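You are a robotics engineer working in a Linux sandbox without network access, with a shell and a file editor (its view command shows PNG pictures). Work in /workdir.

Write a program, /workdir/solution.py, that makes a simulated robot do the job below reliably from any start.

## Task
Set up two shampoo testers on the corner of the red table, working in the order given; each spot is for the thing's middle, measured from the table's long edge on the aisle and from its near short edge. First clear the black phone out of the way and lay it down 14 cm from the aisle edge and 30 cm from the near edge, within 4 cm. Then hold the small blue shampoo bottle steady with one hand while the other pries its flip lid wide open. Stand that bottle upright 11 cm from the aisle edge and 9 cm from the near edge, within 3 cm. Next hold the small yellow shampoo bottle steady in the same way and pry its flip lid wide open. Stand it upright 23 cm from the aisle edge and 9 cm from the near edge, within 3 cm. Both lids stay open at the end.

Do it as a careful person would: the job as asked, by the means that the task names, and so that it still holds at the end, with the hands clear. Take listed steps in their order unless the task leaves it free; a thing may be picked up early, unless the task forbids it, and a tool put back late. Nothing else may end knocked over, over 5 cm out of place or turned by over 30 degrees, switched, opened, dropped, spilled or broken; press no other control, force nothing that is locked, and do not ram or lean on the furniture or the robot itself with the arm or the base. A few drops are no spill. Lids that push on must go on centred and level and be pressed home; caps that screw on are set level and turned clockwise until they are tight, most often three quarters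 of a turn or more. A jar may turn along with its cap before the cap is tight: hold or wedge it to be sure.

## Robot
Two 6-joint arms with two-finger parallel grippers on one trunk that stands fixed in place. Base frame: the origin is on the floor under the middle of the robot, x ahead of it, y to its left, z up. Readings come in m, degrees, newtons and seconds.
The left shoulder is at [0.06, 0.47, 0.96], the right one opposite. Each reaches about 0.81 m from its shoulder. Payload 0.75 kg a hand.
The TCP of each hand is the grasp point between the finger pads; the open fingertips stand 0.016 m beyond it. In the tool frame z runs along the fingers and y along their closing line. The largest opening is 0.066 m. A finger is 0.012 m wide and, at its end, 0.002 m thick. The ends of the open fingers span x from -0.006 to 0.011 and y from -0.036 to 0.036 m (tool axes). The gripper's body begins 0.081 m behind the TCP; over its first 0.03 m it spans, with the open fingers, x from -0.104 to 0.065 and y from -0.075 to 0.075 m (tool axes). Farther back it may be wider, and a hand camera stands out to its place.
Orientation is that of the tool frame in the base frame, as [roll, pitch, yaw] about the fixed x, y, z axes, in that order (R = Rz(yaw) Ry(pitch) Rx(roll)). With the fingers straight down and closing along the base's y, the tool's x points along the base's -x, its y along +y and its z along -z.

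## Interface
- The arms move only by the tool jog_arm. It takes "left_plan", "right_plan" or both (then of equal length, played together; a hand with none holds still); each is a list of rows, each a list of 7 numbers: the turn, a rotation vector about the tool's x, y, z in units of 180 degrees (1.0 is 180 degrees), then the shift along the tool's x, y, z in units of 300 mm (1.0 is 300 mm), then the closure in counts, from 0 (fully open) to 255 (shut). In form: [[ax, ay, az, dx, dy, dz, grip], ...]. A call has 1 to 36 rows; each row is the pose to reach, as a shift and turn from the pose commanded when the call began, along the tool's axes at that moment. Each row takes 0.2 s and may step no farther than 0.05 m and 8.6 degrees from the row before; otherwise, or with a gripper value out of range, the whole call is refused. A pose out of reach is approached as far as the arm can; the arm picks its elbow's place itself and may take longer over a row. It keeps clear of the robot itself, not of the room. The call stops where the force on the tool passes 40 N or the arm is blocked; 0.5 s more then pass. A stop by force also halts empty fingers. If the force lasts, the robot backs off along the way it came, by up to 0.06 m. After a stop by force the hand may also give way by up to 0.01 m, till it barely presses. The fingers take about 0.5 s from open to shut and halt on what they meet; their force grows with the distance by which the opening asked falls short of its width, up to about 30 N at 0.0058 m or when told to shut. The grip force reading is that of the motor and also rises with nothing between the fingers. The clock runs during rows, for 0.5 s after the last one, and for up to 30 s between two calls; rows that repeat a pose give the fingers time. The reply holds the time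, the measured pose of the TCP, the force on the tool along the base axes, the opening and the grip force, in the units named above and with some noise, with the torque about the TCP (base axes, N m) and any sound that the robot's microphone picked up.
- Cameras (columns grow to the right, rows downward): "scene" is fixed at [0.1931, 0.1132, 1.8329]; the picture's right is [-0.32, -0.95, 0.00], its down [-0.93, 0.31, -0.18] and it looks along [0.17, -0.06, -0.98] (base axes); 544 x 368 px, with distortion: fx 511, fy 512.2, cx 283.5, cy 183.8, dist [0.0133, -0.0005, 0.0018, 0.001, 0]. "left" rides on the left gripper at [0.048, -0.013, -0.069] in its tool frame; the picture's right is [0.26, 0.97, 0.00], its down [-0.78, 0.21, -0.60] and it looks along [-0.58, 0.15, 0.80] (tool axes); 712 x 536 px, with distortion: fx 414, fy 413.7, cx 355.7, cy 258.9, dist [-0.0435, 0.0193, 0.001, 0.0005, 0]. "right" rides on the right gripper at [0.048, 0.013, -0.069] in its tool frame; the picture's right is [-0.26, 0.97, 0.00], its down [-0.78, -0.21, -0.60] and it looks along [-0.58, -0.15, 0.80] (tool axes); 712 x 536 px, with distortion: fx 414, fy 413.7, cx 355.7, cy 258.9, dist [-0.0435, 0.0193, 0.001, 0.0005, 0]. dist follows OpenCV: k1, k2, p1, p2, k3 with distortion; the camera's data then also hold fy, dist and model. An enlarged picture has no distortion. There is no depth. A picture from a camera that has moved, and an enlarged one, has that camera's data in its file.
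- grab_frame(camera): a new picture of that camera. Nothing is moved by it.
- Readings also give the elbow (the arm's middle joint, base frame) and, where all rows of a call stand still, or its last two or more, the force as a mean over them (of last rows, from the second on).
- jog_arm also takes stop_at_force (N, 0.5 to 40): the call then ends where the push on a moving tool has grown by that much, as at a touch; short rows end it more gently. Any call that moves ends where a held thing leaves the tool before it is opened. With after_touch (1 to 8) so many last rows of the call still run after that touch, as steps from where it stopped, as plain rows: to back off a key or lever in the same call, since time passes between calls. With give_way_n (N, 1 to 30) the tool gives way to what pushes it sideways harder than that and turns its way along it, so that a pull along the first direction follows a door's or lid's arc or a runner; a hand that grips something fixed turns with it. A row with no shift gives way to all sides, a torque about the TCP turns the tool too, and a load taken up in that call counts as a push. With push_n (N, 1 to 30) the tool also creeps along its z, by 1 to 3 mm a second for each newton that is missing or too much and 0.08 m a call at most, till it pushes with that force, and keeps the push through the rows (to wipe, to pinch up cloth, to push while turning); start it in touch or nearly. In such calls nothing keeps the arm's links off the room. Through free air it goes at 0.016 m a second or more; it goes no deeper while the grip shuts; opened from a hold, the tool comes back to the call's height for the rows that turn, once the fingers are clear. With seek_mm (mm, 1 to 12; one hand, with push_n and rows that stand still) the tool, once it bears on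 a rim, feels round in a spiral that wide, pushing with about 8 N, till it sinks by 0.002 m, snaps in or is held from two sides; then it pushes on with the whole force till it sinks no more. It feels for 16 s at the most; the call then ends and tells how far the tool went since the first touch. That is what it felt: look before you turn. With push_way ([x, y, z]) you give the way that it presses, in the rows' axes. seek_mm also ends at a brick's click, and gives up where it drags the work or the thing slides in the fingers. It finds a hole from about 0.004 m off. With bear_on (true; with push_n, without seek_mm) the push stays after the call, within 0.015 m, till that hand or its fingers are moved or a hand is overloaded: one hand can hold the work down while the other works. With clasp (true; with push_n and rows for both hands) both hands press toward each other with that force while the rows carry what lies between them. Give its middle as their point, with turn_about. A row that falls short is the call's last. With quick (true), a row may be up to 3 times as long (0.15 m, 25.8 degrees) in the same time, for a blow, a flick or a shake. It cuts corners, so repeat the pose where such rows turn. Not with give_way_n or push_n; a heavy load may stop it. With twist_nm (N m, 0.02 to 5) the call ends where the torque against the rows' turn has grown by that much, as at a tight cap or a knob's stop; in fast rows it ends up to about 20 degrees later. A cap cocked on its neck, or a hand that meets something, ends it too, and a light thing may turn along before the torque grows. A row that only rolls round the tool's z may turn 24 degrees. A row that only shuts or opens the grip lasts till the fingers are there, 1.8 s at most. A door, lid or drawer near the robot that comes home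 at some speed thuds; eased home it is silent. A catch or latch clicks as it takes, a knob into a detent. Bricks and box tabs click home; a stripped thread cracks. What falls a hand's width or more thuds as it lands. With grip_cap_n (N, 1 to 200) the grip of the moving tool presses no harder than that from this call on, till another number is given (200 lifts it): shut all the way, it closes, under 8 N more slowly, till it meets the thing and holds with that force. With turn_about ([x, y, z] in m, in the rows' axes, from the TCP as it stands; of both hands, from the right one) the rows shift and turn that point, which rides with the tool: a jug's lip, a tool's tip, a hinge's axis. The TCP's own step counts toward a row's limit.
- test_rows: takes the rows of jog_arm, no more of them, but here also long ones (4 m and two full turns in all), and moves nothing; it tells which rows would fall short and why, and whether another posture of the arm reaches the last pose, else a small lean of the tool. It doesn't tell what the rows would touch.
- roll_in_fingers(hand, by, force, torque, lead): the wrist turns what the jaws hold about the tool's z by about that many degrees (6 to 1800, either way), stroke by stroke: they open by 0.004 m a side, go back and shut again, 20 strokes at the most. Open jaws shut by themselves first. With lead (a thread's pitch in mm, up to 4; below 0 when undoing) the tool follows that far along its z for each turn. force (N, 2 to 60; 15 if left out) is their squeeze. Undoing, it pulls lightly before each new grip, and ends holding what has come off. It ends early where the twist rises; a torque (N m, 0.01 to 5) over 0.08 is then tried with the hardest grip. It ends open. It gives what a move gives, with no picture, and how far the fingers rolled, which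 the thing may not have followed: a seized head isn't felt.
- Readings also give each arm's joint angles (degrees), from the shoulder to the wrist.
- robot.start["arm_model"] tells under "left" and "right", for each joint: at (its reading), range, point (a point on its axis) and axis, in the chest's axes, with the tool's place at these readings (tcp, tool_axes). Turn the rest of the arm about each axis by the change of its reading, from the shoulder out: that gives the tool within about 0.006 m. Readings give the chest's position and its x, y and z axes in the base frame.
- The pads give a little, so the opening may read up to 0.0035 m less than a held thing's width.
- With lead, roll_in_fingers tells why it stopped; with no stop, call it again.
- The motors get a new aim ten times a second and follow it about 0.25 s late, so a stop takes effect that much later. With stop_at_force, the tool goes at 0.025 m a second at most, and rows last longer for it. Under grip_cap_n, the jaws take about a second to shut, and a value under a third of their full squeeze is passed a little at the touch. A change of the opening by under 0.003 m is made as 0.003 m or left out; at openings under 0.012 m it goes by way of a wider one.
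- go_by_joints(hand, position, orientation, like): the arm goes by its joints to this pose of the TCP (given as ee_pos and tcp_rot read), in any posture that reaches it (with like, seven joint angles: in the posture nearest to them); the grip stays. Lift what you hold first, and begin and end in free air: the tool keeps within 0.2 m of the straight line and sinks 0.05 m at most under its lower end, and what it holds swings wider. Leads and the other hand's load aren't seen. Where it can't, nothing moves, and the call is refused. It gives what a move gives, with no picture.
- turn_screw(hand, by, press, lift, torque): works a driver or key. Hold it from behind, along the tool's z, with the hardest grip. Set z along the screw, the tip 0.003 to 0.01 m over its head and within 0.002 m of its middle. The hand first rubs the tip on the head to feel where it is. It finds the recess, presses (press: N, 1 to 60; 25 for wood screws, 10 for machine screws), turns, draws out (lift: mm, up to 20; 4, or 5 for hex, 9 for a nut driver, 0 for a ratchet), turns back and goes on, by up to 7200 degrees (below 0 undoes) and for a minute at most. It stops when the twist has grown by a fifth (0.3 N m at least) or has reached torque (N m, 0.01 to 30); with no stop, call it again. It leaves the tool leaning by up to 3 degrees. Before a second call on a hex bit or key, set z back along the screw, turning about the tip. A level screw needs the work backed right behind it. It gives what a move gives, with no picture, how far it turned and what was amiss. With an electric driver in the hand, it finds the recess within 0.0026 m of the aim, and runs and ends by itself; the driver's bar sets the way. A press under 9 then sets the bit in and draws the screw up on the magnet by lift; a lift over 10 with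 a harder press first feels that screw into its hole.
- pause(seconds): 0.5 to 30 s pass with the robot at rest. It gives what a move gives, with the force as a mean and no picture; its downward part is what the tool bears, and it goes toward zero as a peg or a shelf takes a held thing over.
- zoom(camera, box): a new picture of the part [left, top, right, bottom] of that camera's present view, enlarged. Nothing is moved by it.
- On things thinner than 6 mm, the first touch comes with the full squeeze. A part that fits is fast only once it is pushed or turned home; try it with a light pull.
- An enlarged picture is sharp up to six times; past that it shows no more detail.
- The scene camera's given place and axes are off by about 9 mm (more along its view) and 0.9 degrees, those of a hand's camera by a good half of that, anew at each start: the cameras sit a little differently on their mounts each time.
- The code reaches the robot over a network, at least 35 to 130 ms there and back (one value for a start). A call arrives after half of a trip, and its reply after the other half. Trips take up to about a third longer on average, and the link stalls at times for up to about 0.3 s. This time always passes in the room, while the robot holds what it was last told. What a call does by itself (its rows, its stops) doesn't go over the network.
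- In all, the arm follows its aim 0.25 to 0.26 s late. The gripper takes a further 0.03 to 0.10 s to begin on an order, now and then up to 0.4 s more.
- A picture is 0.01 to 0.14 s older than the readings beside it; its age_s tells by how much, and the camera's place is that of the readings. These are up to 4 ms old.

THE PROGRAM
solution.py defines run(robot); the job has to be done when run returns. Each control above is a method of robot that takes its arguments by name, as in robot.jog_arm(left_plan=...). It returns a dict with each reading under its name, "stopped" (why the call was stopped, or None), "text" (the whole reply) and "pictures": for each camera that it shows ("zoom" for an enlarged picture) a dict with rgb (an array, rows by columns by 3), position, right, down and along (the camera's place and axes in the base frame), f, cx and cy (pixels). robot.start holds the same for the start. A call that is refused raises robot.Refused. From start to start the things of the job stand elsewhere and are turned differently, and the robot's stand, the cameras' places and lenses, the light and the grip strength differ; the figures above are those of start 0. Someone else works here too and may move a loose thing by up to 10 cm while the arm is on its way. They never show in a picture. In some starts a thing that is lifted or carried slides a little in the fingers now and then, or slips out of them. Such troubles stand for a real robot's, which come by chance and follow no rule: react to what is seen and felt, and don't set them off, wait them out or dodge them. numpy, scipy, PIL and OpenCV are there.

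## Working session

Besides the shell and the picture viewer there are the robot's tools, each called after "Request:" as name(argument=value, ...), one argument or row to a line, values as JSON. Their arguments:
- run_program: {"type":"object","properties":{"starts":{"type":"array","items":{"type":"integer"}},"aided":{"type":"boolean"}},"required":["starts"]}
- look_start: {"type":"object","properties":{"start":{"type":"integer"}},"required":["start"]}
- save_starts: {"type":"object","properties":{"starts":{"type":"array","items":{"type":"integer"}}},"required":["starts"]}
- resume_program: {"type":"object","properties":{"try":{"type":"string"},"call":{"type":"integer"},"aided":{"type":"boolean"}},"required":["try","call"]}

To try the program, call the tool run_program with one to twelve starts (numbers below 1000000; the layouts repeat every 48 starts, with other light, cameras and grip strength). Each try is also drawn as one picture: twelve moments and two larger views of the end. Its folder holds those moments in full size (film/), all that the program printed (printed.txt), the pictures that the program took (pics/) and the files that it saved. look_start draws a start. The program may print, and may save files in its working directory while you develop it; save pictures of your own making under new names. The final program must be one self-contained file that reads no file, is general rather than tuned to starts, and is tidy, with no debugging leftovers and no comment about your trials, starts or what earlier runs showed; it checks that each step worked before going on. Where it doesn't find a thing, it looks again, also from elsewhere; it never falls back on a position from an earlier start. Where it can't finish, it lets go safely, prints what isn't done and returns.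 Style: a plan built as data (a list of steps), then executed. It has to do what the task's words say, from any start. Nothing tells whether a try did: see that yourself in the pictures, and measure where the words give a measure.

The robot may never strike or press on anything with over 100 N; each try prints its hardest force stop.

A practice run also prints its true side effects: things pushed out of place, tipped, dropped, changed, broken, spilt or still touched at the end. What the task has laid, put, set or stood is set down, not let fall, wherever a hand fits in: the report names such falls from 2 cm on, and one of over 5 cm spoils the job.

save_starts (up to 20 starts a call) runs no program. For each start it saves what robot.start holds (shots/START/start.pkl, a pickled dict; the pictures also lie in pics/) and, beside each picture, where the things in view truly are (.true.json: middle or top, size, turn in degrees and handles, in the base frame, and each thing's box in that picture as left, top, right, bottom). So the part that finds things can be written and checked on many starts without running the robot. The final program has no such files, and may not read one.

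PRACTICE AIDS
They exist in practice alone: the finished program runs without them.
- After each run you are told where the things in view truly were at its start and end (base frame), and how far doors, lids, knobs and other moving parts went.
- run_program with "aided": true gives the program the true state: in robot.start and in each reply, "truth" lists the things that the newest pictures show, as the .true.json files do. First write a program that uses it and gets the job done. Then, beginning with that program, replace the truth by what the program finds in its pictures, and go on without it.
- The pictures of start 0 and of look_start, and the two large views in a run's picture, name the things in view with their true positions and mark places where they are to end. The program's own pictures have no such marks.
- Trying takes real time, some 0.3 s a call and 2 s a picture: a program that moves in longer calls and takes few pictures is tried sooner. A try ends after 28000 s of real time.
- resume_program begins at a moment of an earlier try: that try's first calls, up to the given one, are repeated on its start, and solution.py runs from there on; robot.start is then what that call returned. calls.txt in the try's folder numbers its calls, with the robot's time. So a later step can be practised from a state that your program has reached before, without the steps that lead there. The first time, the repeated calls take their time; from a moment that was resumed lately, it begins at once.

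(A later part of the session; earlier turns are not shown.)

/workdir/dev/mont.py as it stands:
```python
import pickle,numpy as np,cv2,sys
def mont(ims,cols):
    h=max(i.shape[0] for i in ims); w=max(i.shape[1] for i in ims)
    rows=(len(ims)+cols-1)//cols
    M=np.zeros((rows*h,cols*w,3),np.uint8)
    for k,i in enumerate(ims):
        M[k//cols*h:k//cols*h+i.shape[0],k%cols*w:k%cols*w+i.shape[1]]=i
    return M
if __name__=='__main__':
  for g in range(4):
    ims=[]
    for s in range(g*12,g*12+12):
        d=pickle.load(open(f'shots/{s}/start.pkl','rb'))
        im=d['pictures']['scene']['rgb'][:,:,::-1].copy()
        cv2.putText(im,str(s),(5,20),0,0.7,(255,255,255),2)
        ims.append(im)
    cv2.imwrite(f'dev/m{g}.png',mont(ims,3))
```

View /workdir/dev/m0.png

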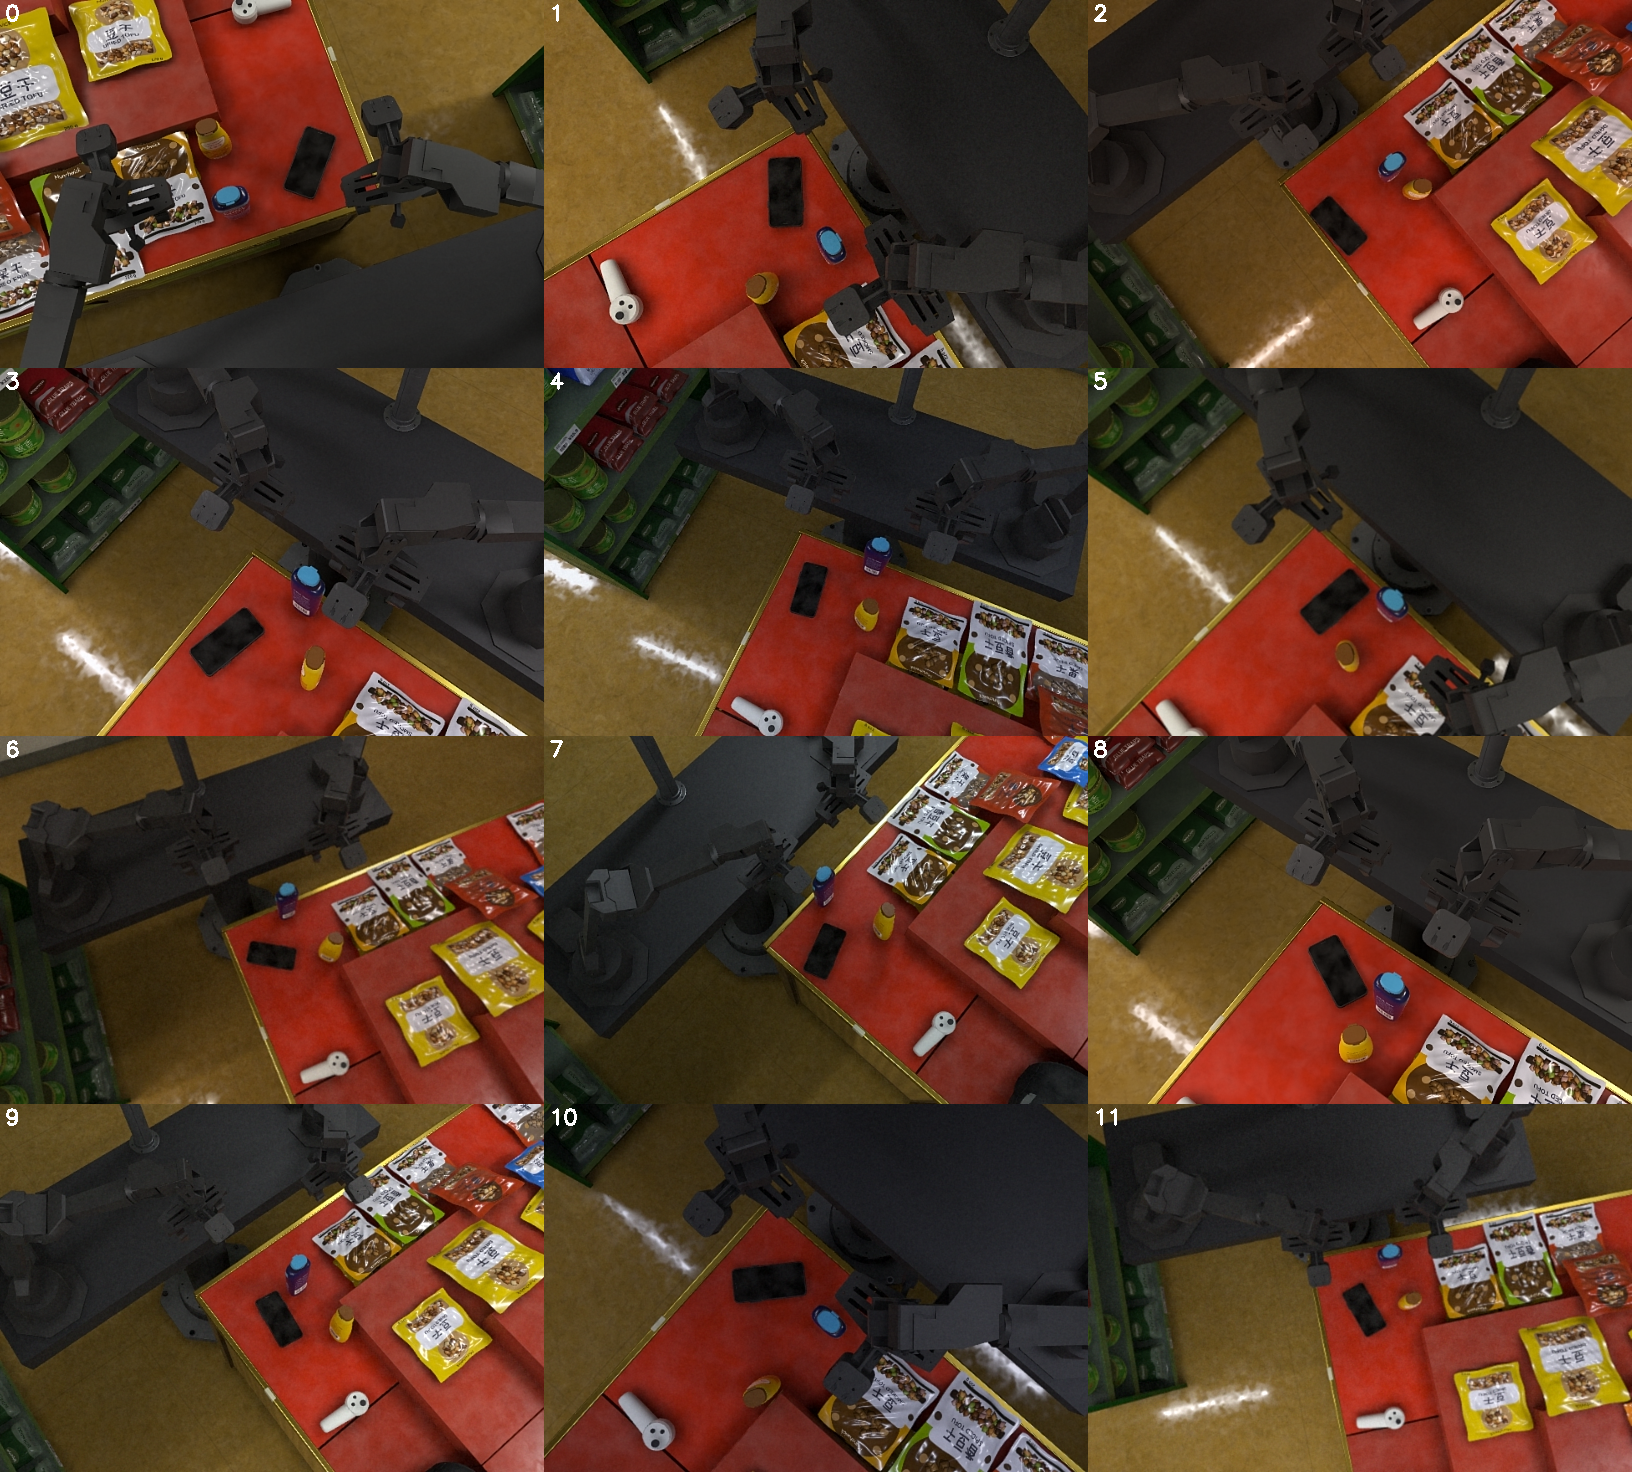

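```bash
cd /workdir; cat > dev/m2.py <<'E'
import pickle,numpy as np,cv2,sys
sys.path.insert(0,'dev')
from mont import mont
ims=[]
for s in [1,3,8]:
    d=pickle.load(open(f'shots/{s}/start.pkl','rb'))
    for c in ['left','right']:
        im=d['pictures'][c]['rgb'][:,:,::-1].copy()
        cv2.putText(im,str(s)+c,(5,20),0,0.7,(255,255,255),2)
        ims.append(im)
cv2.imwrite(f'dev/v.png',mont(ims,2))
E
python3 dev/m2.py
cat > dev/kin.py <<'E'
import numpy as np,pickle
from scipy.spatial.transform import Rotation as Rot
class Arm:
    def __init__(s,m,chest=(0,0,0.96)):
        s.at=np.radians(m['at']); s.rng=np.radians(m['range']); s.pt=np.array(m['point'])+chest; s.ax=np.array(m['axis'])
        s.tcp=np.array(m['tcp'])+chest; s.R=np.array(m['tool_axes']).T
        s.idx=[0,1,3,4,5,6]
    def fk(s,q,pts=False):
        R=np.eye(3); t=np.zeros(3); P=[]
        for i in s.idx:
            P.append(R@s.pt[i]+t)
            a=s.ax[i]/np.linalg.norm(s.ax[i])
            r=Rot.from_rotvec(a*(q[i]-s.at[i])).as_matrix()
            t=t+R@(s.pt[i]-r@s.pt[i]); R=R@r
        if pts: return R@s.tcp+t,R@s.R,np.array(P)
        return R@s.tcp+t,R@s.R
    def ik(s,p,R,q0=None):
        from scipy.optimize import least_squares
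        q0=s.at.copy() if q0 is None else q0.copy()
        def f(x):
            q=q0.copy(); q[s.idx]=x
            a,b=s.fk(q)
            return np.r_[a-p,0.2*Rot.from_matrix(b@R.T).as_rotvec()]
        lo,hi=s.rng[s.idx].T
        r=least_squares(f,np.clip(q0[s.idx],lo+1e-4,hi-1e-4),bounds=(lo,hi))
        q=q0.copy(); q[s.idx]=r.x
        return q,np.linalg.norm(r.fun)
def arms(n=0):
    d=pickle.load(open(f'/workdir/shots/{n}/start.pkl','rb'))
    return {h:Arm(d['arm_model'][h]) for h in('left','right')}
def tool(az,pitch,roll=0):
    "fingers point to azimuth az, pitched down by pitch; roll 0 = camera below"
    return Rot.from_euler('ZYZ',[az,90+pitch,roll],degrees=True).as_matrix()
if __name__=='__main__':
    A=arms()
    np.set_printoptions(precision=3,suppress=True)
    for h in A:
        print(h,A[h].fk(np.zeros(7),True))
    print(tool(0,90))
    for h,az in(('right',90),('right',60),('right',30),('left',-90),('left',-60),('left',-30),('left',0)):
        for pit in(0,20,45):
            q,e=A[h].ik(np.array([0.36,0.06,0.85]),tool(az,pit))
            print(h,az,pit,np.degrees(q).round(),round(e,4))
E
python3 dev/kin.py
```

```text
left (array([0.12, 0.47, 1.76]), array([[ 1.   ,  0.001, -0.001],
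       [-0.001,  1.   , -0.   ],
       [ 0.001,  0.   ,  1.   ]]), array([[0.06 , 0.47 , 0.912],
       [0.06 , 0.47 , 0.96 ],
       [0.12 , 0.47 , 1.26 ],
       [0.119, 0.47 , 1.46 ],
       [0.12 , 0.47 , 1.56 ],
       [0.12 , 0.47 , 1.665]]))
right (array([ 0.119, -0.47 ,  1.76 ]), array([[ 1.   , -0.001, -0.001],
       [ 0.001,  1.   ,  0.   ],
       [ 0.001, -0.   ,  1.   ]]), array([[ 0.06 , -0.47 ,  0.912],
       [ 0.06 , -0.47 ,  0.96 ],
       [ 0.12 , -0.47 ,  1.26 ],
       [ 0.12 , -0.47 ,  1.46 ],
       [ 0.12 , -0.47 ,  1.56 ],
       [ 0.12 , -0.47 ,  1.665]]))
[[-1.  0.  0.]
 [ 0.  1.  0.]
 [-0.  0. -1.]]
right 90 0 [ 48.  52.   0.  93. -48. -65.  25.] 0.0
right 90 20 [ 49.  43.   0.  93. -66. -43.  42.] 0.0
right 90 45 [ 52.  40.   0.  83.  55.  32. -80.] 0.0
right 60 0 [ 61.  49.   0. 102.   1. -61.  -0.] 0.0
right 60 20 [ 61.  39.   0. 103.   1. -32.  -1.] 0.0
right 60 45 [61. 36.  0. 90. -3.  9.  3.] 0.0
right 30 0 [  74.   53.    0.   92. -131.   65.  154.] 0.0
right 30 20 [  73.   44.    0.   93. -113.   43.  137.] 0.0
right 30 45 [ 69.  40.   0.  82. -55.  33.  80.] 0.0
left -90 0 [ 35.  45.   0. 113. -57. -78.  18.] 0.0
left -90 20 [ 37.  34.   0. 115. -68. -54.  31.] 0.0
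left -90 45 [  42.   27.    0.  108.   71.   34. -106.] 0.0
left -60 0 [ 50.  42.   0. 125. -10. -78.   2.] 0.0
left -60 20 [ 50.  29.   0. 126. -13. -46.   5.] 0.0
left -60 45 [  51.   22.    0.  116.  116.    7. -122.] 0.0
left -30 0 [ 68.  43.   0. 120.  39. -77. -10.] 0.0
left -30 20 [ 66.  31.   0. 121.  47. -49. -21.] 0.0
left -30 45 [ 62.  24.   0. 112. -82.  22. 106.] 0.0
left 0 0 [  76.   50.    0.   99. -102.   83.  150.] 0.0
left 0 20 [ 75.  40.   0. 102. -89.  65. 138.] 0.0
left 0 45 [ 69.  32.   0.  98. -60.  50. 110.] 0.0
```

View /workdir/dev/v.png

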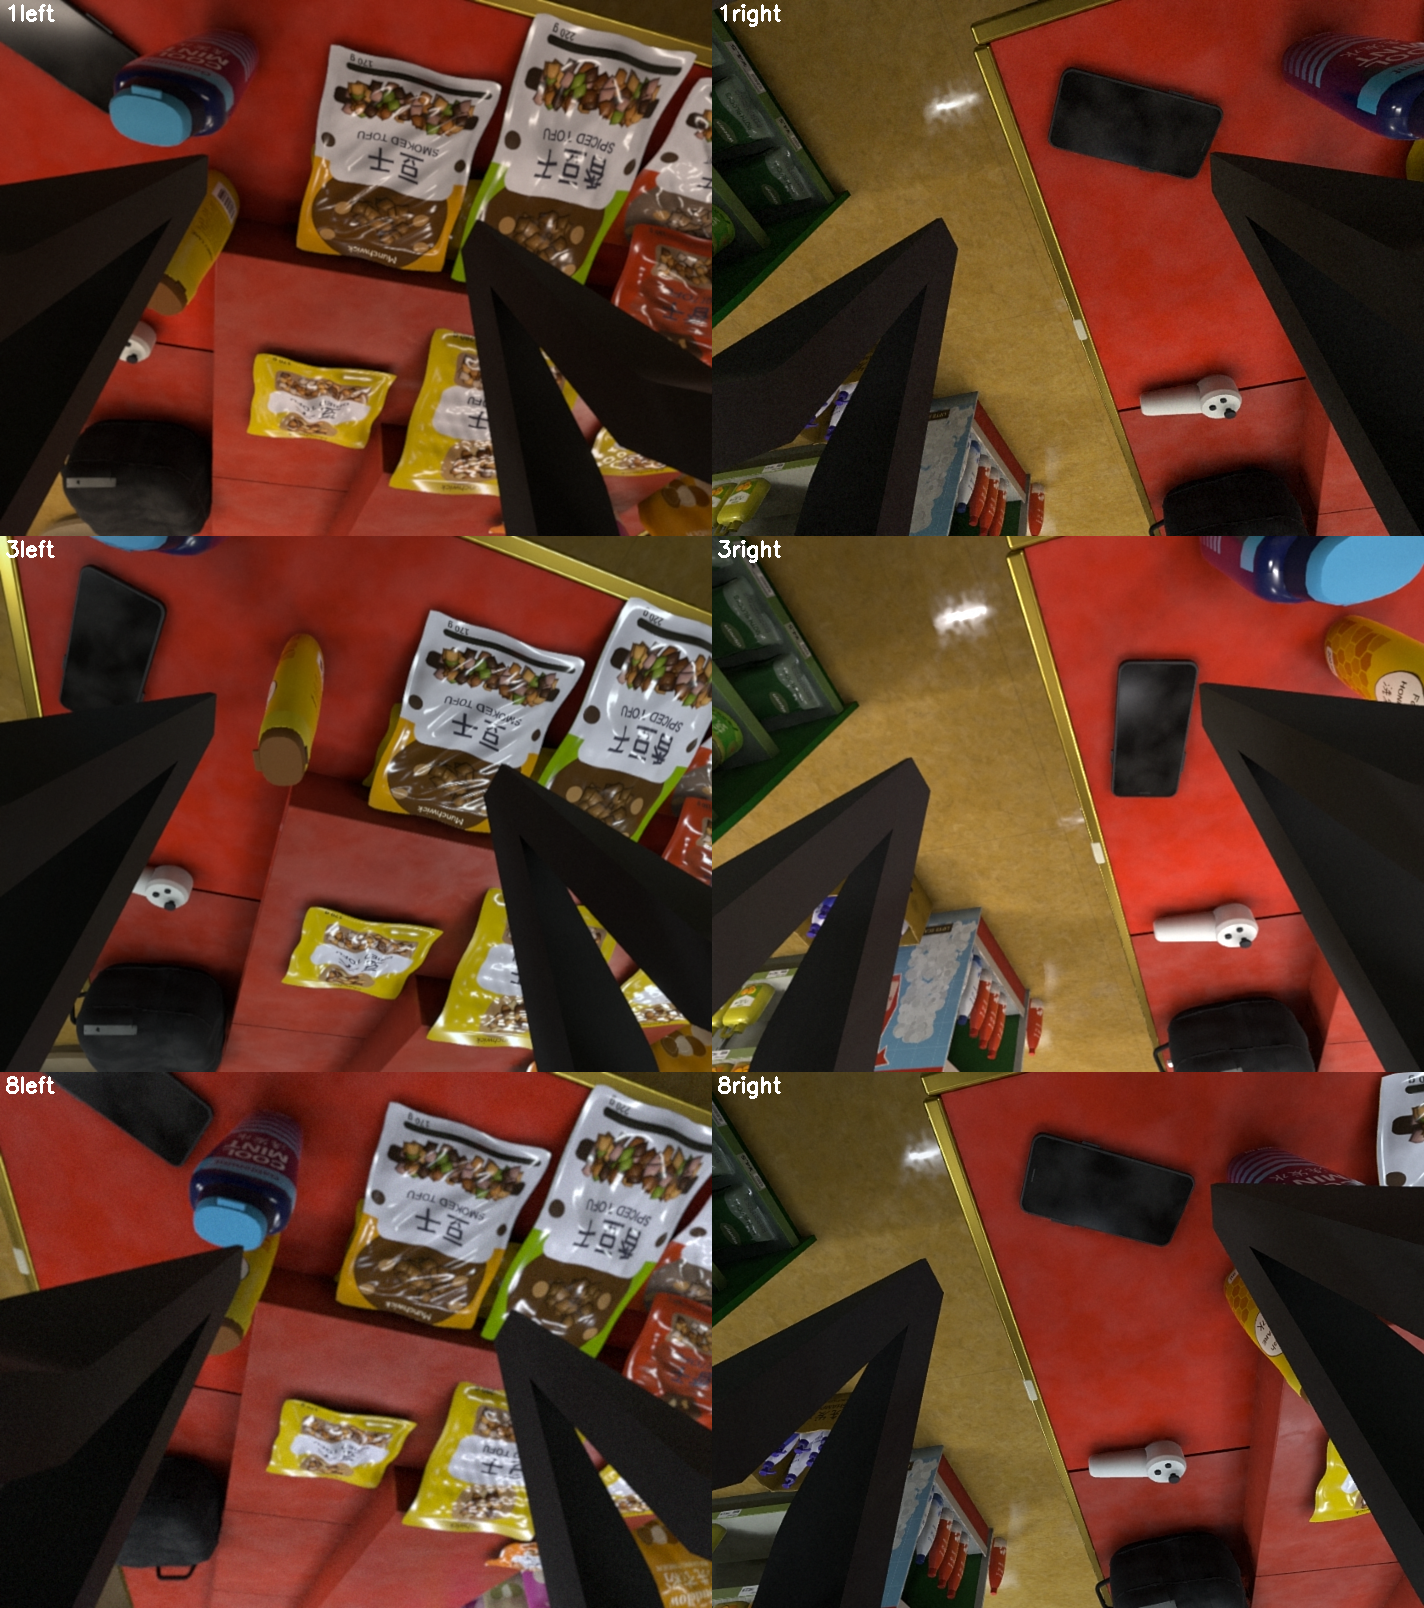

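```bash
cd /workdir; cat > dev/base0.py <<'E'
import numpy as np, cv2, pickle, time
from scipy.spatial.transform import Rotation as Rot
np.set_printoptions(precision=4,suppress=True,linewidth=160)
def tool(az,pitch,roll=0):
    return Rot.from_euler('ZYZ',[az,90+pitch,roll],degrees=True).as_matrix()
class Bot:
    def __init__(s,robot):
        s.r=robot; s.last=dict(robot.start); s.grip={'left':0,'right':0}; s.n=0
        s.cmd={h:s.pose(h) for h in('left','right')}
    def pose(s,h):
        return np.array(s.last[h+'_ee_pos']),Rot.from_euler('xyz',s.last[h+'_tcp_rot'],degrees=True).as_matrix()
    def call(s,name,**k):
        o=getattr(s.r,name)(**k); s.last.update(o); s.n+=1; return o
    def move(s,h,p=None,R=None,grip=None,step=0.035,turn=7,hold=0,**k):
        p0,R0=s.cmd[h]
        p=p0 if p is None else np.array(p,float); R=R0 if R is None else R
        if grip is not None: s.grip[h]=grip
        rv=Rot.from_matrix(R0.T@R).as_rotvec(degrees=True); d=R0.T@(p-p0)
        n=int(max(1,np.ceil(np.linalg.norm(d)/step),np.ceil(np.linalg.norm(rv)/turn)))
        assert n+hold<=36,n
        rows=[[*(rv*i/n/180),*(d*i/n/0.3),s.grip[h]] for i in list(range(1,n+1))+[n]*hold]
        o=s.call('jog_arm',**{h+'_plan':[[float(x) for x in r] for r in rows]},**k)
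        s.cmd[h]=(p,R)
        a,B=s.pose(h)
        print(s.n,h,'err mm',((a-p)*1000).round(1),'deg',Rot.from_matrix(B@R.T).as_rotvec(degrees=True).round(1),'F',o[h+'_contact_force'],'w',o[h+'_grip_width'],o[h+'_grasp_force'],'q',o[h+'_joint angles'],o['stopped'],list(o.get('pictures',{})),'t',o['clock'])
        if o['stopped']: s.cmd[h]=(a,B)
        return o
def save(name,pic):
    cv2.imwrite(name+'.png',pic['rgb'][:,:,::-1]); pickle.dump(pic,open(name+'.pkl','wb'))
E
cat dev/base0.py > solution.py; cat >> solution.py <<'E'
def proj(pic,P):
    d=np.array(P)-pic['position']; z=d@pic['along']
    return np.array([pic['cx']+pic['f']*(d@pic['right'])/z,pic['cy']+pic['f']*(d@pic['down'])/z])
def run(robot):
    b=Bot(robot)
    print(robot.start.get('truth'))
    o=b.move('right',[0.36,-0.08,1.05],tool(60,45))
    print(o['text']); print(o.keys())
    o=b.move('right',[0.38,0.0,0.97],tool(90,0))
    o=b.call('grab_frame',camera='scene'); print(o['text'],o.keys())
    o=b.move('right',[0.38,0.03,0.97],tool(90,30))
    o=b.call('grab_frame',camera='right'); pic=o['pictures']['right']; save('a',pic)
    u=proj(pic,[0.38,0.165,0.93]); print(u)
    o=b.call('zoom',camera='right',box=[int(u[0]-80),int(u[1]-60),int(u[0]+80),int(u[1]+60)]); print(o['text']); save('az',o['pictures']['zoom'])
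    print({k:v for k,v in o['pictures']['zoom'].items() if k!='rgb'},o['pictures']['zoom']['rgb'].shape)
    b.move('right',grip=255,hold=3)
    o=b.call('grab_frame',camera='right'); pic=o['pictures']['right']; save('b',pic)
    b.move('right',[0.44,0.03,0.97],tool(60,30),grip=0)
    o=b.call('grab_frame',camera='right'); pic=o['pictures']['right']; save('c',pic)
    u=proj(pic,[0.52,0.165,0.92]); print(u)
    o=b.call('zoom',camera='right',box=[int(u[0]-80),int(u[1]-60),int(u[0]+80),int(u[1]+60)]); save('cz',o['pictures']['zoom'])
    o=b.call('zoom',camera='scene',box=[180,100,380,240]); save('sz',o['pictures']['zoom'])
    print({k:v for k,v in o['pictures']['zoom'].items() if k!='rgb'},o['pictures']['zoom']['rgb'].shape)
    print(robot.test_rows(right_plan=[[0,0,0,0,0,1.5,0]])['text'])
E
```

```text
(no output)
```

Request:
run_program(
  starts=[0],
  aided=true,
)

```text
start 0: the program ran to its end; ended at 11 s after 13 calls; force stops 0; side effects: none; picture: runs/005_start0/film.png
truly, at the start (base frame, m): black phone middle [0.429, -0.018, 0.754], turned -129.0 degrees; red table front corner top [0.58, 0.01, 0.75], turned -90.0 degrees; shampoo bottle middle [0.38, 0.165, 0.84], turned -90.0 degrees; blue shampoo flip lid middle [0.38, 0.165, 0.935], turned to -0.0 degrees (shut 0.0, open 150.0); shampoo bottle middle [0.52, 0.165, 0.835], turned -90.0 degrees; yellow shampoo flip lid middle [0.52, 0.165, 0.925], turned to -0.0 degrees (shut 0.0, open 150.0); snack pouch middle [0.47, 0.302, 0.783], turned -90.0 degrees; snack pouch middle [0.436, 0.472, 0.786], turned -89.0 degrees; black phone side key middle [0.425, -0.064, 0.754], slid to -0.0 (shut 0.0, open 0.001); small snack pouch middle [0.521, 0.299, 0.76], turned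 -90.0 degrees; black phone volume key middle [0.478, -0.009, 0.754], slid to -0.0 (shut 0.0, open 0.001); small snack pouch middle [0.521, 0.469, 0.765], turned -90.0 degrees
truly, at the end (base frame, m): black phone middle [0.429, -0.018, 0.754], turned -129.0 degrees; red table front corner top [0.58, 0.01, 0.75], turned -90.0 degrees; shampoo bottle middle [0.38, 0.165, 0.84], turned -90.0 degrees; blue shampoo flip lid middle [0.38, 0.165, 0.935], turned to -0.0 degrees (shut 0.0, open 150.0); shampoo bottle middle [0.52, 0.165, 0.835], turned -90.0 degrees; yellow shampoo flip lid middle [0.52, 0.165, 0.925], turned to -0.0 degrees (shut 0.0, open 150.0); black phone volume key middle [0.478, -0.009, 0.754], slid to -0.0 (shut 0.0, open 0.001); snack pouch middle [0.47, 0.302, 0.783], turned -90.0 degrees; snack pouch middle [0.436, 0.472, 0.786], turned -89.0 degrees; small snack pouch middle [0.521, 0.299, 0.76], turned -90.0 degrees; small snack pouch middle [0.521, 0.469, 0.765], turned -90.0 degrees; controller thumb stick middle [0.822, 0.017, 0.796], turned to 0.0 degrees (shut -20.0, open 20.0); hand controller middle [0.809, -0.031, 0.77], turned -96.0 degrees
truly, parts that move: blue shampoo flip lid turns from 0 (shut) to 150 (open) degrees: -0 at the start, -0 to -0 on the way, -0 at the end; yellow shampoo flip lid turns from 0 (shut) to 150 (open) degrees: -0 at the start, -0 to -0 on the way, -0 at the end; black phone side key slides from 0 (shut) to 1 (open) mm: -0 at the start, -0 to -0 on the way, -0 at the end; black phone volume key slides from 0 (shut) to 1 (open) mm: -0 at the start, -0 to -0 on the way, -0 at the end; controller small key slides from 0 (shut) to 2 (open) mm: -0 at the start, -0 to -0 on the way, -0 at the end; controller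 thumb stick turns from -20 (shut) to 20 (open) degrees: 0 at the start, 0 to 0 on the way, 0 at the end
.7, 1.3, -1.0]
left_torque: [-0.08, -0.02, -0.02]
left_grip_width: 0.066
left_grasp_force: 0.1
left_joint angles: [29.5, -2.1, 0.0, 90.8, -0.2, 91.9, 29.3]
left_elbow: [0.1019, 0.446, 1.2621]
right_ee_pos: [0.3593, -0.078, 1.0413]
right_tcp_rot: [179.6, 43.7, -120.2]
right_contact_force: [11.0, 13.3, 2.5]
right_torque: [-0.24, 0.15, 0.06]
right_grip_width: 0.066
right_grasp_force: 0.1
right_joint angles: [49.7, 1.2, 0.0, 102.8, 13.5, 33.5, -18.8]
right_elbow: [0.1032, -0.4201, 1.2592]
right joints allow a turn about the tool's z of: [190.0, -150.0]
chest position: [0.0002, 0.0, 0.96]
chest axes: [[1.0, 0.0, 0.0], [0.0, 1.0, 0.0], [0.0, 0.0, 1.0]]
dict_keys(['stopped', 'text', 'clock', 'left_ee_pos', 'left_tcp_rot', 'left_contact_force', 'left_torque', 'left_grip_width', 'left_grasp_force', 'left_joint angles', 'left_elbow', 'right_ee_pos', 'right_tcp_rot', 'right_contact_force', 'right_torque', 'right_grip_width', 'right_grasp_force', 'right_joint angles', 'right_elbow', "right joints allow a turn about the tool's z of", 'chest position', 'chest axes', 'truth', 'pictures'])
2 right err mm [-2.7  0.5  4.6] deg [-0.3  0.1 -0.1] F [-11.4, -9.2, 4.2] w 0.066 0.2 q [40.5, 30.7, 0.0, 104.1, 120.8, 62.3, -142.5] None [] t 5.0
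taken dict_keys(['stopped', 'text', 'taken', 'truth', 'pictures'])
4 right err mm [  0.   -1.3 -19.7] deg [-1.   1.9 -0.1] F [1.3, 0.1, -8.7] w 0.066 0.0 q [45.4, 28.5, 0.0, 89.7, 74.3, 39.4, -95.6] None [] t 6.6
[382.0237 190.7579]
4.42 times; it has an f, cx and cy of its own
{'position': array([ 0.3679, -0.0554,  0.9456]), 'right': array([-0.9607,  0.1333,  0.2436]), 'down': array([ 0.2307, -0.1052,  0.9673]), 'along': array([0.1545, 0.9854, 0.0703]), 'f': 1829.6, 'cx': 238.8, 'cy': 576.3, 'age_s': 0.035} (539, 712, 3)
7 right err mm [  0.8  -0.8 -17.8] deg [-1.3  1.5 -0.1] F [3.0, 4.1, -6.7] w 0.0 23.7 q [45.5, 28.4, 0.0, 89.3, 73.5, 39.3, -95.0] None [] t 8.6
9 right err mm [ -0.3  -2.3 -13.2] deg [-0.7  1.   0.4] F [-2.0, -3.9, -2.3] w 0.066 0.1 q [49.6, 27.5, 0.0, 90.0, 66.7, 10.4, -71.5] None [] t 10.3
[374.7119 164.7269]
{'position': array([0.1931, 0.1132, 1.8329]), 'right': array([-0.3194, -0.9476,  0.    ]), 'down': array([-0.9319,  0.314 , -0.1815]), 'along': array([ 0.172 , -0.058 , -0.9834]), 'f': 1357.4, 'cx': 281.4, 'cy': 222.3, 'age_s': 0.076} (371, 544, 3)
right hand would fall short: row 1 (row 1: joint 2 at its end (1 is at the shoulder); short by 0.281 m and 0.0 degrees; no clear posture reaches the last pose from here)
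```

```bash
cd /workdir; ls -R runs/005_start0; cat runs/005_start0/calls.txt; cut -c1-400 runs/005_start0/printed.txt | head -12; ls
```

```text
runs/005_start0:
a.pkl
a.png
az.pkl
az.png
b.pkl
b.png
c.pkl
c.png
calls.txt
cz.pkl
cz.png
film
film.png
pics
printed.txt
solution.py
sz.pkl
sz.png

runs/005_start0/film:
00_0s.png
01_0s.png
02_5s.png
03_5s.png
04_5s.png
05_5s.png
06_10s.png
07_10s.png
08_10s.png
09_10s.png
10_11s.png
11_11s.png

runs/005_start0/pics:
000_left.json
000_left.png
000_right.json
000_right.png
000_scene.json
000_scene.png
003_scene.json
003_scene.png
005_right.json
005_right.png
006_zoom.json
006_zoom.png
008_right.json
008_right.png
011_right.json
011_right.png
012_zoom.json
012_zoom.png
013_zoom.json
013_zoom.png
1 2.8 s jog_arm
2 5.0 s jog_arm
3 5.0 s grab_frame
4 6.6 s jog_arm
5 6.7 s grab_frame
6 6.8 s zoom
7 8.6 s jog_arm
8 8.7 s grab_frame
9 10.3 s jog_arm
10 10.4 s grab_frame
11 10.4 s zoom
12 10.6 s zoom
13 10.6 s test_rows
[{'name': 'black phone', 'centre': [0.429, -0.018, 0.754], 'size': [0.074, 0.154, 0.009], 'yaw': -129.0, 'tilt': 0, 'foot_top_z': [0.75, 0.759]}, {'name': 'red table front corner', 'top': [0.58, 0.01, 0.75], 'size': [0.22, 0.48], 'yaw': -90.0}, {'name': 'shampoo bottle', 'centre': [0.38, 0.165, 0.84], 'size': [0.07, 0.04, 0.18], 'yaw': -90.0, 'tilt': 0, 'foot_top_z': [0.75, 0.93]}, {'name': 'blue 
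1 right err mm [-0.7  2.  -8.7] deg [-1.   0.9  0.1] F [11.0, 13.3, 2.5] w 0.066 0.1 q [49.7, 1.2, 0.0, 102.8, 13.5, 33.5, -18.8] None [] t 2.8
clock: 2.8
left_ee_pos: [0.3619, 0.3001, 1.069]
left_tcp_rot: [179.6, -0.4, 179.9]
left_contact_force: [-0.7, 1.3, -1.0]
left_torque: [-0.08, -0.02, -0.02]
left_grip_width: 0.066
left_grasp_force: 0.1
left_joint angles: [29.5, -2.1, 0.0, 90.8, -0.2, 91.9, 29.3]
left_elbow: [0.1019, 0.446, 1.2621]
right_ee_pos: [0.3593, -0.078, 1.0413]
dev
pics
runs
shots
solution.py
start0
```

View /workdir/runs/005_start0/film.png

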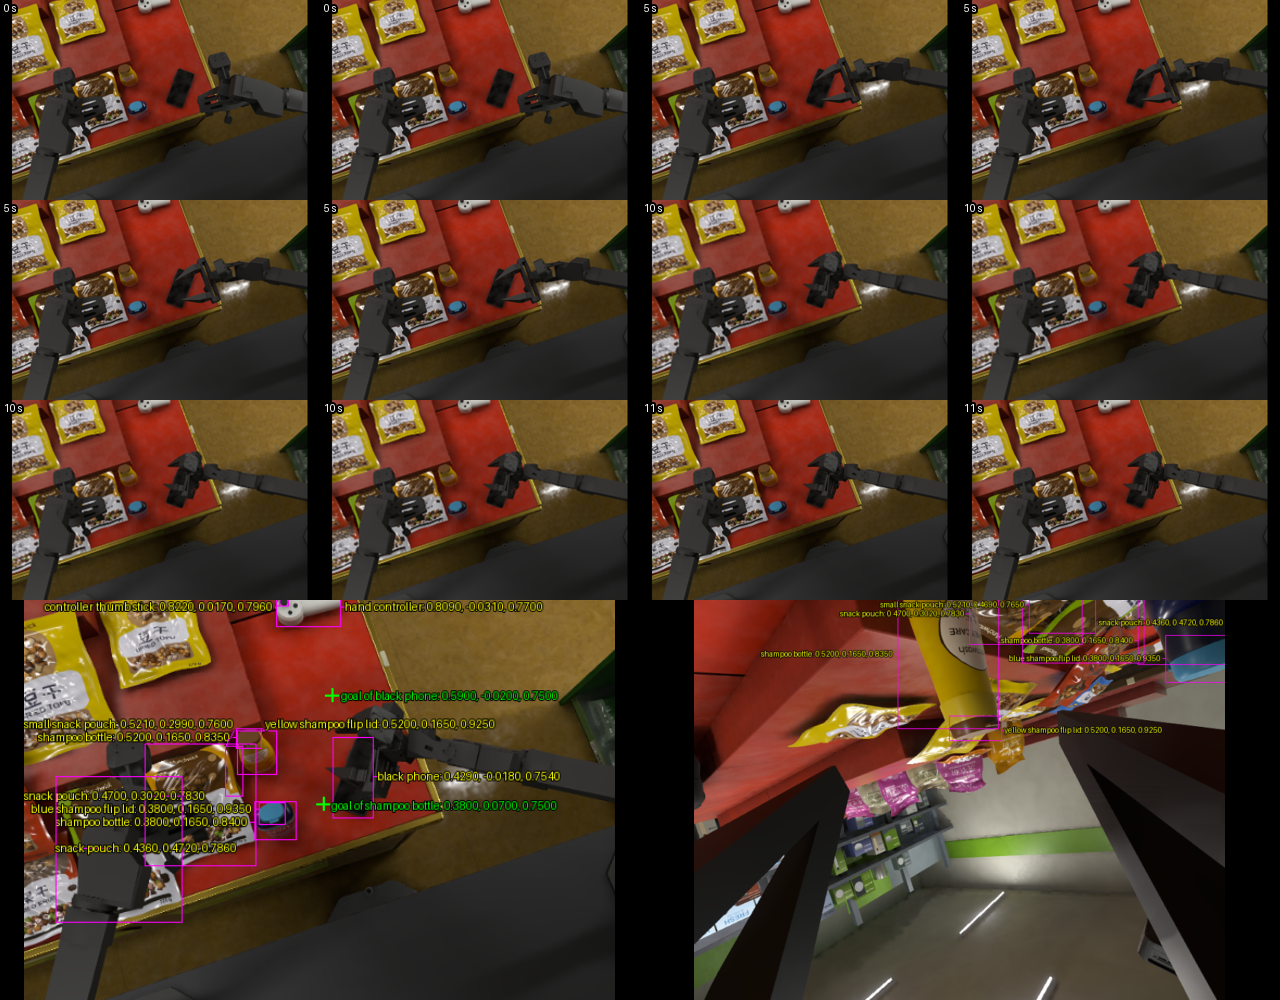

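```bash
cd /workdir; cat > dev/mm.py <<'E'
import sys,cv2
sys.path.insert(0,'/workdir/dev')
from mont import mont
cols=int(sys.argv[1]); sc=float(sys.argv[2])
ims=[]
for f in sys.argv[3:]:
    im=cv2.imread(f)
    if sc!=1: im=cv2.resize(im,None,fx=sc,fy=sc,interpolation=cv2.INTER_AREA if sc<1 else cv2.INTER_CUBIC)
    cv2.putText(im,f.split('/')[-1][:-4],(4,16),0,0.5,(255,255,255),1); ims.append(im)
cv2.imwrite('/workdir/dev/v.png',mont(ims,cols))
E
cd runs/005_start0; python3 ../../dev/mm.py 2 1 a.png az.png b.png cz.png; cat pics/005_right.json
```

```text
{"position": [0.3677, -0.0553, 0.9456], "right": [-0.96, 0.1339, 0.2462], "down": [0.2329, -0.1073, 0.9665], "along": [0.1558, 0.9851, 0.0718], "f": 414.0, "cx": 355.7, "cy": 258.9, "fy": 413.7, "dist": [-0.0435, 0.0193, 0.001, 0.0005, 0], "model": "radial", "age_s": 0.025}
```

View /workdir/dev/v.png

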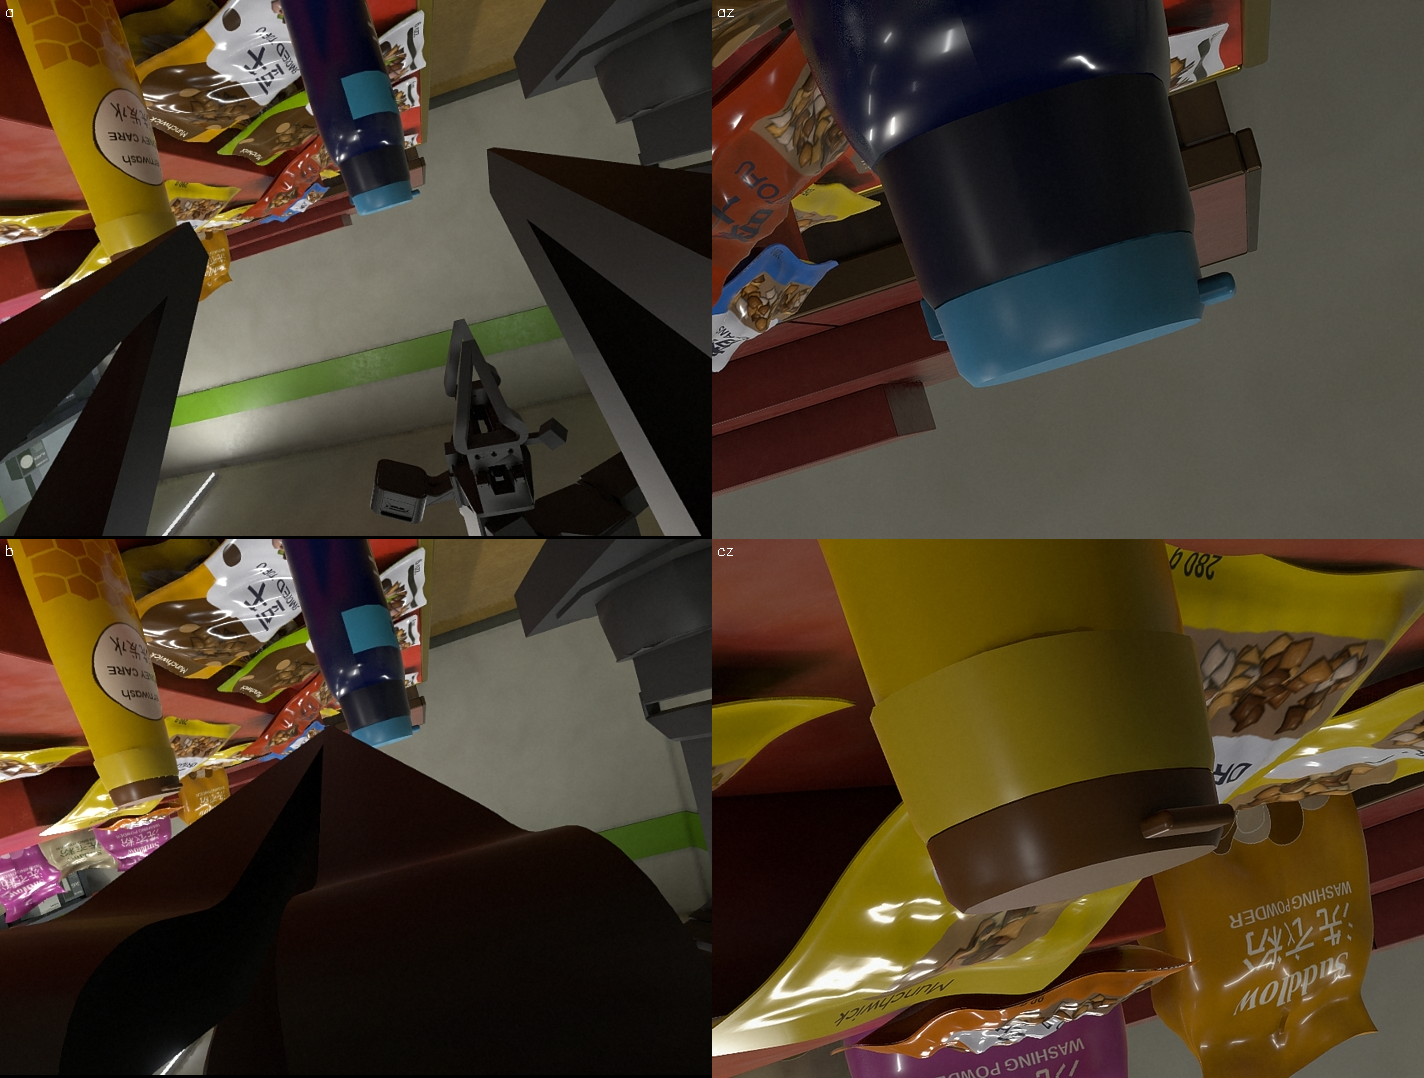

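```bash
cd /workdir; cat > dev/camerr.py <<'E'
import json,pickle,numpy as np,itertools
from scipy.spatial.transform import Rotation as Rot
from scipy.optimize import least_squares
np.set_printoptions(precision=1,suppress=True,linewidth=160)
def proj(pic,P,x=np.zeros(6)):
    R=Rot.from_rotvec(x[3:]).as_matrix()@np.array([pic['right'],pic['down'],pic['along']]).T
    c=(P-pic['position']-x[:3])@R
    a,b=c[:,0]/c[:,2],c[:,1]/c[:,2]
    k1,k2,p1,p2,k3=pic.get('dist',np.zeros(5)); r=a*a+b*b; g=1+k1*r+k2*r*r
    return np.c_[pic['cx']+pic['f']*(a*g+2*p1*a*b+p2*(r+2*a*a)),pic['cy']+pic.get('fy',pic['f'])*(b*g+p1*(r+2*b*b)+2*p2*a*b)]
def corners(t):
    c=np.array(list(itertools.product([-.5,.5],repeat=3)))*t['size']
    return Rot.from_euler('z',t['yaw'],degrees=True).apply(c)+t['centre']
if __name__=='__main__':
  for s in range(0,24):
    d=pickle.load(open(f'shots/{s}/start.pkl','rb'))
    for c in ['scene','left','right']:
        T=[t for t in json.load(open(f'shots/{s}/pics/000_{c}.true.json'))['things'] if 'box' in t and 'size' in t and t.get('tilt')==0 and t['name'] in('black phone','shampoo bottle')]
        pic=d['pictures'][c]
        if not T: continue
        def f(x):
            r=[]
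            for t in T:
                u=proj(pic,corners(t),x); r+=list(np.r_[u.min(0),u.max(0)]-t['box'])
            return np.r_[r,x[:3]/0.01,x[3:]/0.05]
        r=least_squares(f,np.zeros(6))
        print(s,c,len(T),'res0',np.abs(f(np.zeros(6))).max().round(1),'res',np.abs(r.fun[:-6]).max().round(1),r.x[:3]*1000,np.degrees(r.x[3:]))
E
python3 dev/camerr.py
```

```text
0 scene 3 res0 17.4 res 4.6 [44.3 21.6 54.2] [-1.2  1.7  1.5]
0 left 2 res0 135.0 res 29.1 [-90.6 135.5  98.5] [ -3.1 -13.3 -13.8]
0 right 2 res0 237.6 res 26.1 [ 88.2 195.2 104.2] [-23.2  13.6  -5.9]
1 scene 3 res0 13.7 res 6.1 [  7.4 -44.3  52.3] [ 3.  -0.4 -0.6]
1 left 3 res0 82.1 res 15.1 [-14.1  12.   68.7] [ 2.4 -0.7 -8.4]
1 right 2 res0 171.3 res 13.6 [ 70.  149.6  49. ] [-19.8  12.5  -1.7]
2 scene 3 res0 10.9 res 5.0 [-8.1 28.  38.1] [-1.5 -1.4 -0.4]
2 left 3 res0 134.8 res 60.8 [-198.3 -137.6 -156.4] [  6.3 -32.3  18.8]
2 right 3 res0 92.4 res 52.3 [ 89.3  94.  128.5] [-13.1  19.4   1.3]
3 scene 3 res0 10.9 res 8.8 [-63.2 -30.8  45. ] [ 2.1 -4.1  0.1]
3 left 3 res0 102.5 res 33.6 [ -4.  -70.  109.3] [10.6  2.6  4.6]
3 right 3 res0 88.4 res 39.2 [   6.7 -128.    83.7] [10.1  4.5  3.4]
4 scene 3 res0 10.9 res 5.9 [-43.6  11.1  42.1] [-0.2 -2.2  0.1]
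4 left 3 res0 83.6 res 29.7 [  8.6 -99.  112.8] [14.9  3.8  1.9]
4 right 3 res0 155.2 res 34.4 [  19.9 -127.3  142.7] [8.3 6.6 4.5]
5 scene 3 res0 8.0 res 5.1 [-23.1 -26.5  46.3] [ 1.7 -1.4 -0.2]
5 left 2 res0 223.0 res 28.9 [-20.4 233.5 174.2] [ -6.5   2.1 -10.4]
5 right 3 res0 280.8 res 22.8 [ 17.9  62.8 150.8] [-10.5   9.9  -4.5]
6 scene 3 res0 17.3 res 4.8 [-12.9  18.1  39.9] [-0.3  0.3  0.9]
6 left 3 res0 75.5 res 41.8 [  7.1 -34.9 121.2] [10.8  3.9 -0.9]
6 right 3 res0 69.7 res 66.6 [60.9 26.4 99.3] [-8.2  8.   6.1]
7 scene 3 res0 10.5 res 6.2 [ 1.8 23.9 57.9] [-1.4 -0.7 -0.1]
7 left 3 res0 55.1 res 13.9 [  3.6 -18.1  50.3] [ 3.6  2.2 -2. ]
7 right 2 res0 53.2 res 3.3 [73.3 15.8 44.2] [-5.5 11.3  4.3]
8 scene 3 res0 16.6 res 5.2 [-35.9 -33.3  57. ] [ 1.6 -1.9 -0.2]
8 left 3 res0 67.1 res 29.7 [-18.  -31.9  59.4] [ 8.1 -4.2 -8.6]
8 right 3 res0 113.3 res 25.2 [159.1  93.2  81.8] [-12.9  21.9  10.5]
9 scene 3 res0 13.1 res 6.7 [-7.9 29.1 55.5] [-0.7 -1.   1. ]
9 left 3 res0 108.7 res 88.7 [-21.   12.3  46.2] [ 5.  -3.4 -2.5]
9 right 3 res0 98.6 res 8.0 [172.7  94.6 107.9] [-11.3  21.2   9.2]
10 scene 3 res0 9.6 res 6.1 [ 28.6 -15.8  38.4] [ 0.9  1.6 -0.5]
10 left 3 res0 34.3 res 15.0 [ 13.8 -19.7  45.4] [1.3 5.9 2.2]
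10 right 2 res0 159.4 res 19.5 [ 51.9 162.6  76.1] [-22.5   8.4  -3.3]
11 scene 3 res0 7.0 res 3.6 [-13.1  22.   24.2] [-0.7 -1.1  2.7]
11 left 3 res0 23.1 res 6.2 [ 25.8 -10.2  30.2] [ 2.3  3.5 -2.4]
11 right 3 res0 144.9 res 33.5 [ 207.5 -142.2  159.9] [ 8.9 23.5 11.1]
12 scene 3 res0 12.3 res 5.1 [-11.4  22.2  50. ] [-1.5 -0.4  1.1]
12 left 3 res0 46.2 res 22.1 [ 27.4 -31.7  60.5] [ 5.8  6.2 -1.9]
12 right 2 res0 134.3 res 9.5 [177.7  40.8  90.4] [-9.8 21.3 10.1]
13 scene 3 res0 21.4 res 6.9 [12.  46.7 56. ] [-2.   0.6  0.6]
13 left 3 res0 40.3 res 26.5 [ 27.5 -35.5  56.8] [2.4 4.8 5.3]
13 right 3 res0 136.1 res 61.6 [ 46.9 -10.2  89.7] [0.6 8.9 5.9]
14 scene 3 res0 15.0 res 5.9 [-5.8 32.6 48.3] [-1.3 -0.4  2.1]
14 left 3 res0 35.7 res 7.4 [ 16.6 -10.1  43.4] [ 0.6  4.6 -0.4]
14 right 3 res0 178.4 res 44.4 [184.  146.1 175.3] [-21.   27.6   4.6]
15 scene 3 res0 6.5 res 5.4 [-14.9  28.   28.4] [-1.3 -1.4  2.2]
15 left 3 res0 64.1 res 34.8 [ -6.1 -60.6  76.2] [8.1 1.1 4.3]
15 right 3 res0 285.6 res 37.8 [ -0.5  82.5 100.4] [-9.3  4.  -5.8]
16 scene 3 res0 18.3 res 7.7 [-27.4  26.   39.6] [-0.7 -0.6  1.4]
16 left 3 res0 63.2 res 35.2 [-21.5  -5.6  71.8] [-1.   2.3  9.1]
16 right 3 res0 150.9 res 70.5 [ -53.5 -242.4   69.6] [21.9 -1.1  4.1]
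17 scene 3 res0 12.5 res 6.7 [ 4.6 34.7 59.7] [-1.3 -0.7  0.8]
17 left 3 res0 91.7 res 21.5 [-20.6  26.3  50.8] [ 0.5 -1.1 -9.3]
17 right 2 res0 113.5 res 18.8 [159.  -20.5  90.7] [-1.  21.9  7. ]
18 scene 3 res0 19.9 res 6.9 [-30.5 -15.9  55.7] [ 0.  -0.9 -0.9]
18 left 2 res0 30.4 res 10.7 [-26.6 -58.8  25.6] [10.7 -4.4  2. ]
18 right 2 res0 61.0 res 2.3 [32.5 -2.7 51.2] [-1.6  7.1  4.9]
19 scene 3 res0 11.3 res 5.4 [ 24.3 -14.4  44.3] [0.7 1.3 0.2]
19 left 3 res0 183.9 res 40.5 [ 21.7 -33.1 145.3] [ 9.3  9.9 -6.3]
19 right 3 res0 230.1 res 52.1 [ 32.   12.6 219.1] [-8.3  6.8 -2.6]
20 scene 3 res0 9.6 res 5.3 [-57.3  11.3  55. ] [-0.4 -4.  -1.5]
20 left 3 res0 151.9 res 48.7 [ 55.2  95.3 193.2] [  3.1   4.4 -16.5]
20 right 3 res0 192.3 res 109.8 [193.  177.8 103.3] [-22.6  26.8   4.8]
21 scene 3 res0 15.4 res 5.7 [-8.8 28.3 61.6] [-2.  -1.7 -0.5]
21 left 3 res0 55.0 res 11.4 [45.6  6.7 64.2] [ 1.9  8.7 -3.1]
21 right 2 res0 104.6 res 15.1 [140.1   6.8 106.1] [-0.3 23.2  3.4]
22 scene 3 res0 15.7 res 5.8 [-16.8  25.2  40.7] [-1.6  0.1  1.4]
22 left 3 res0 38.6 res 23.9 [11.4 -9.8 50.9] [0.5 5.9 2.1]
22 right 3 res0 86.3 res 9.5 [26.8 54.5 60.2] [-10.2   6.8   2.1]
23 scene 3 res0 15.0 res 4.9 [ 34.1 -30.1  57.6] [2.6 1.7 1. ]
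23 left 3 res0 77.4 res 26.5 [ -30.5 -153.    48. ] [19.8  0.6  4.5]
23 right 2 res0 31.8 res 7.2 [33.2 53.6 44.9] [-6.6  5.2 -3.7]
```

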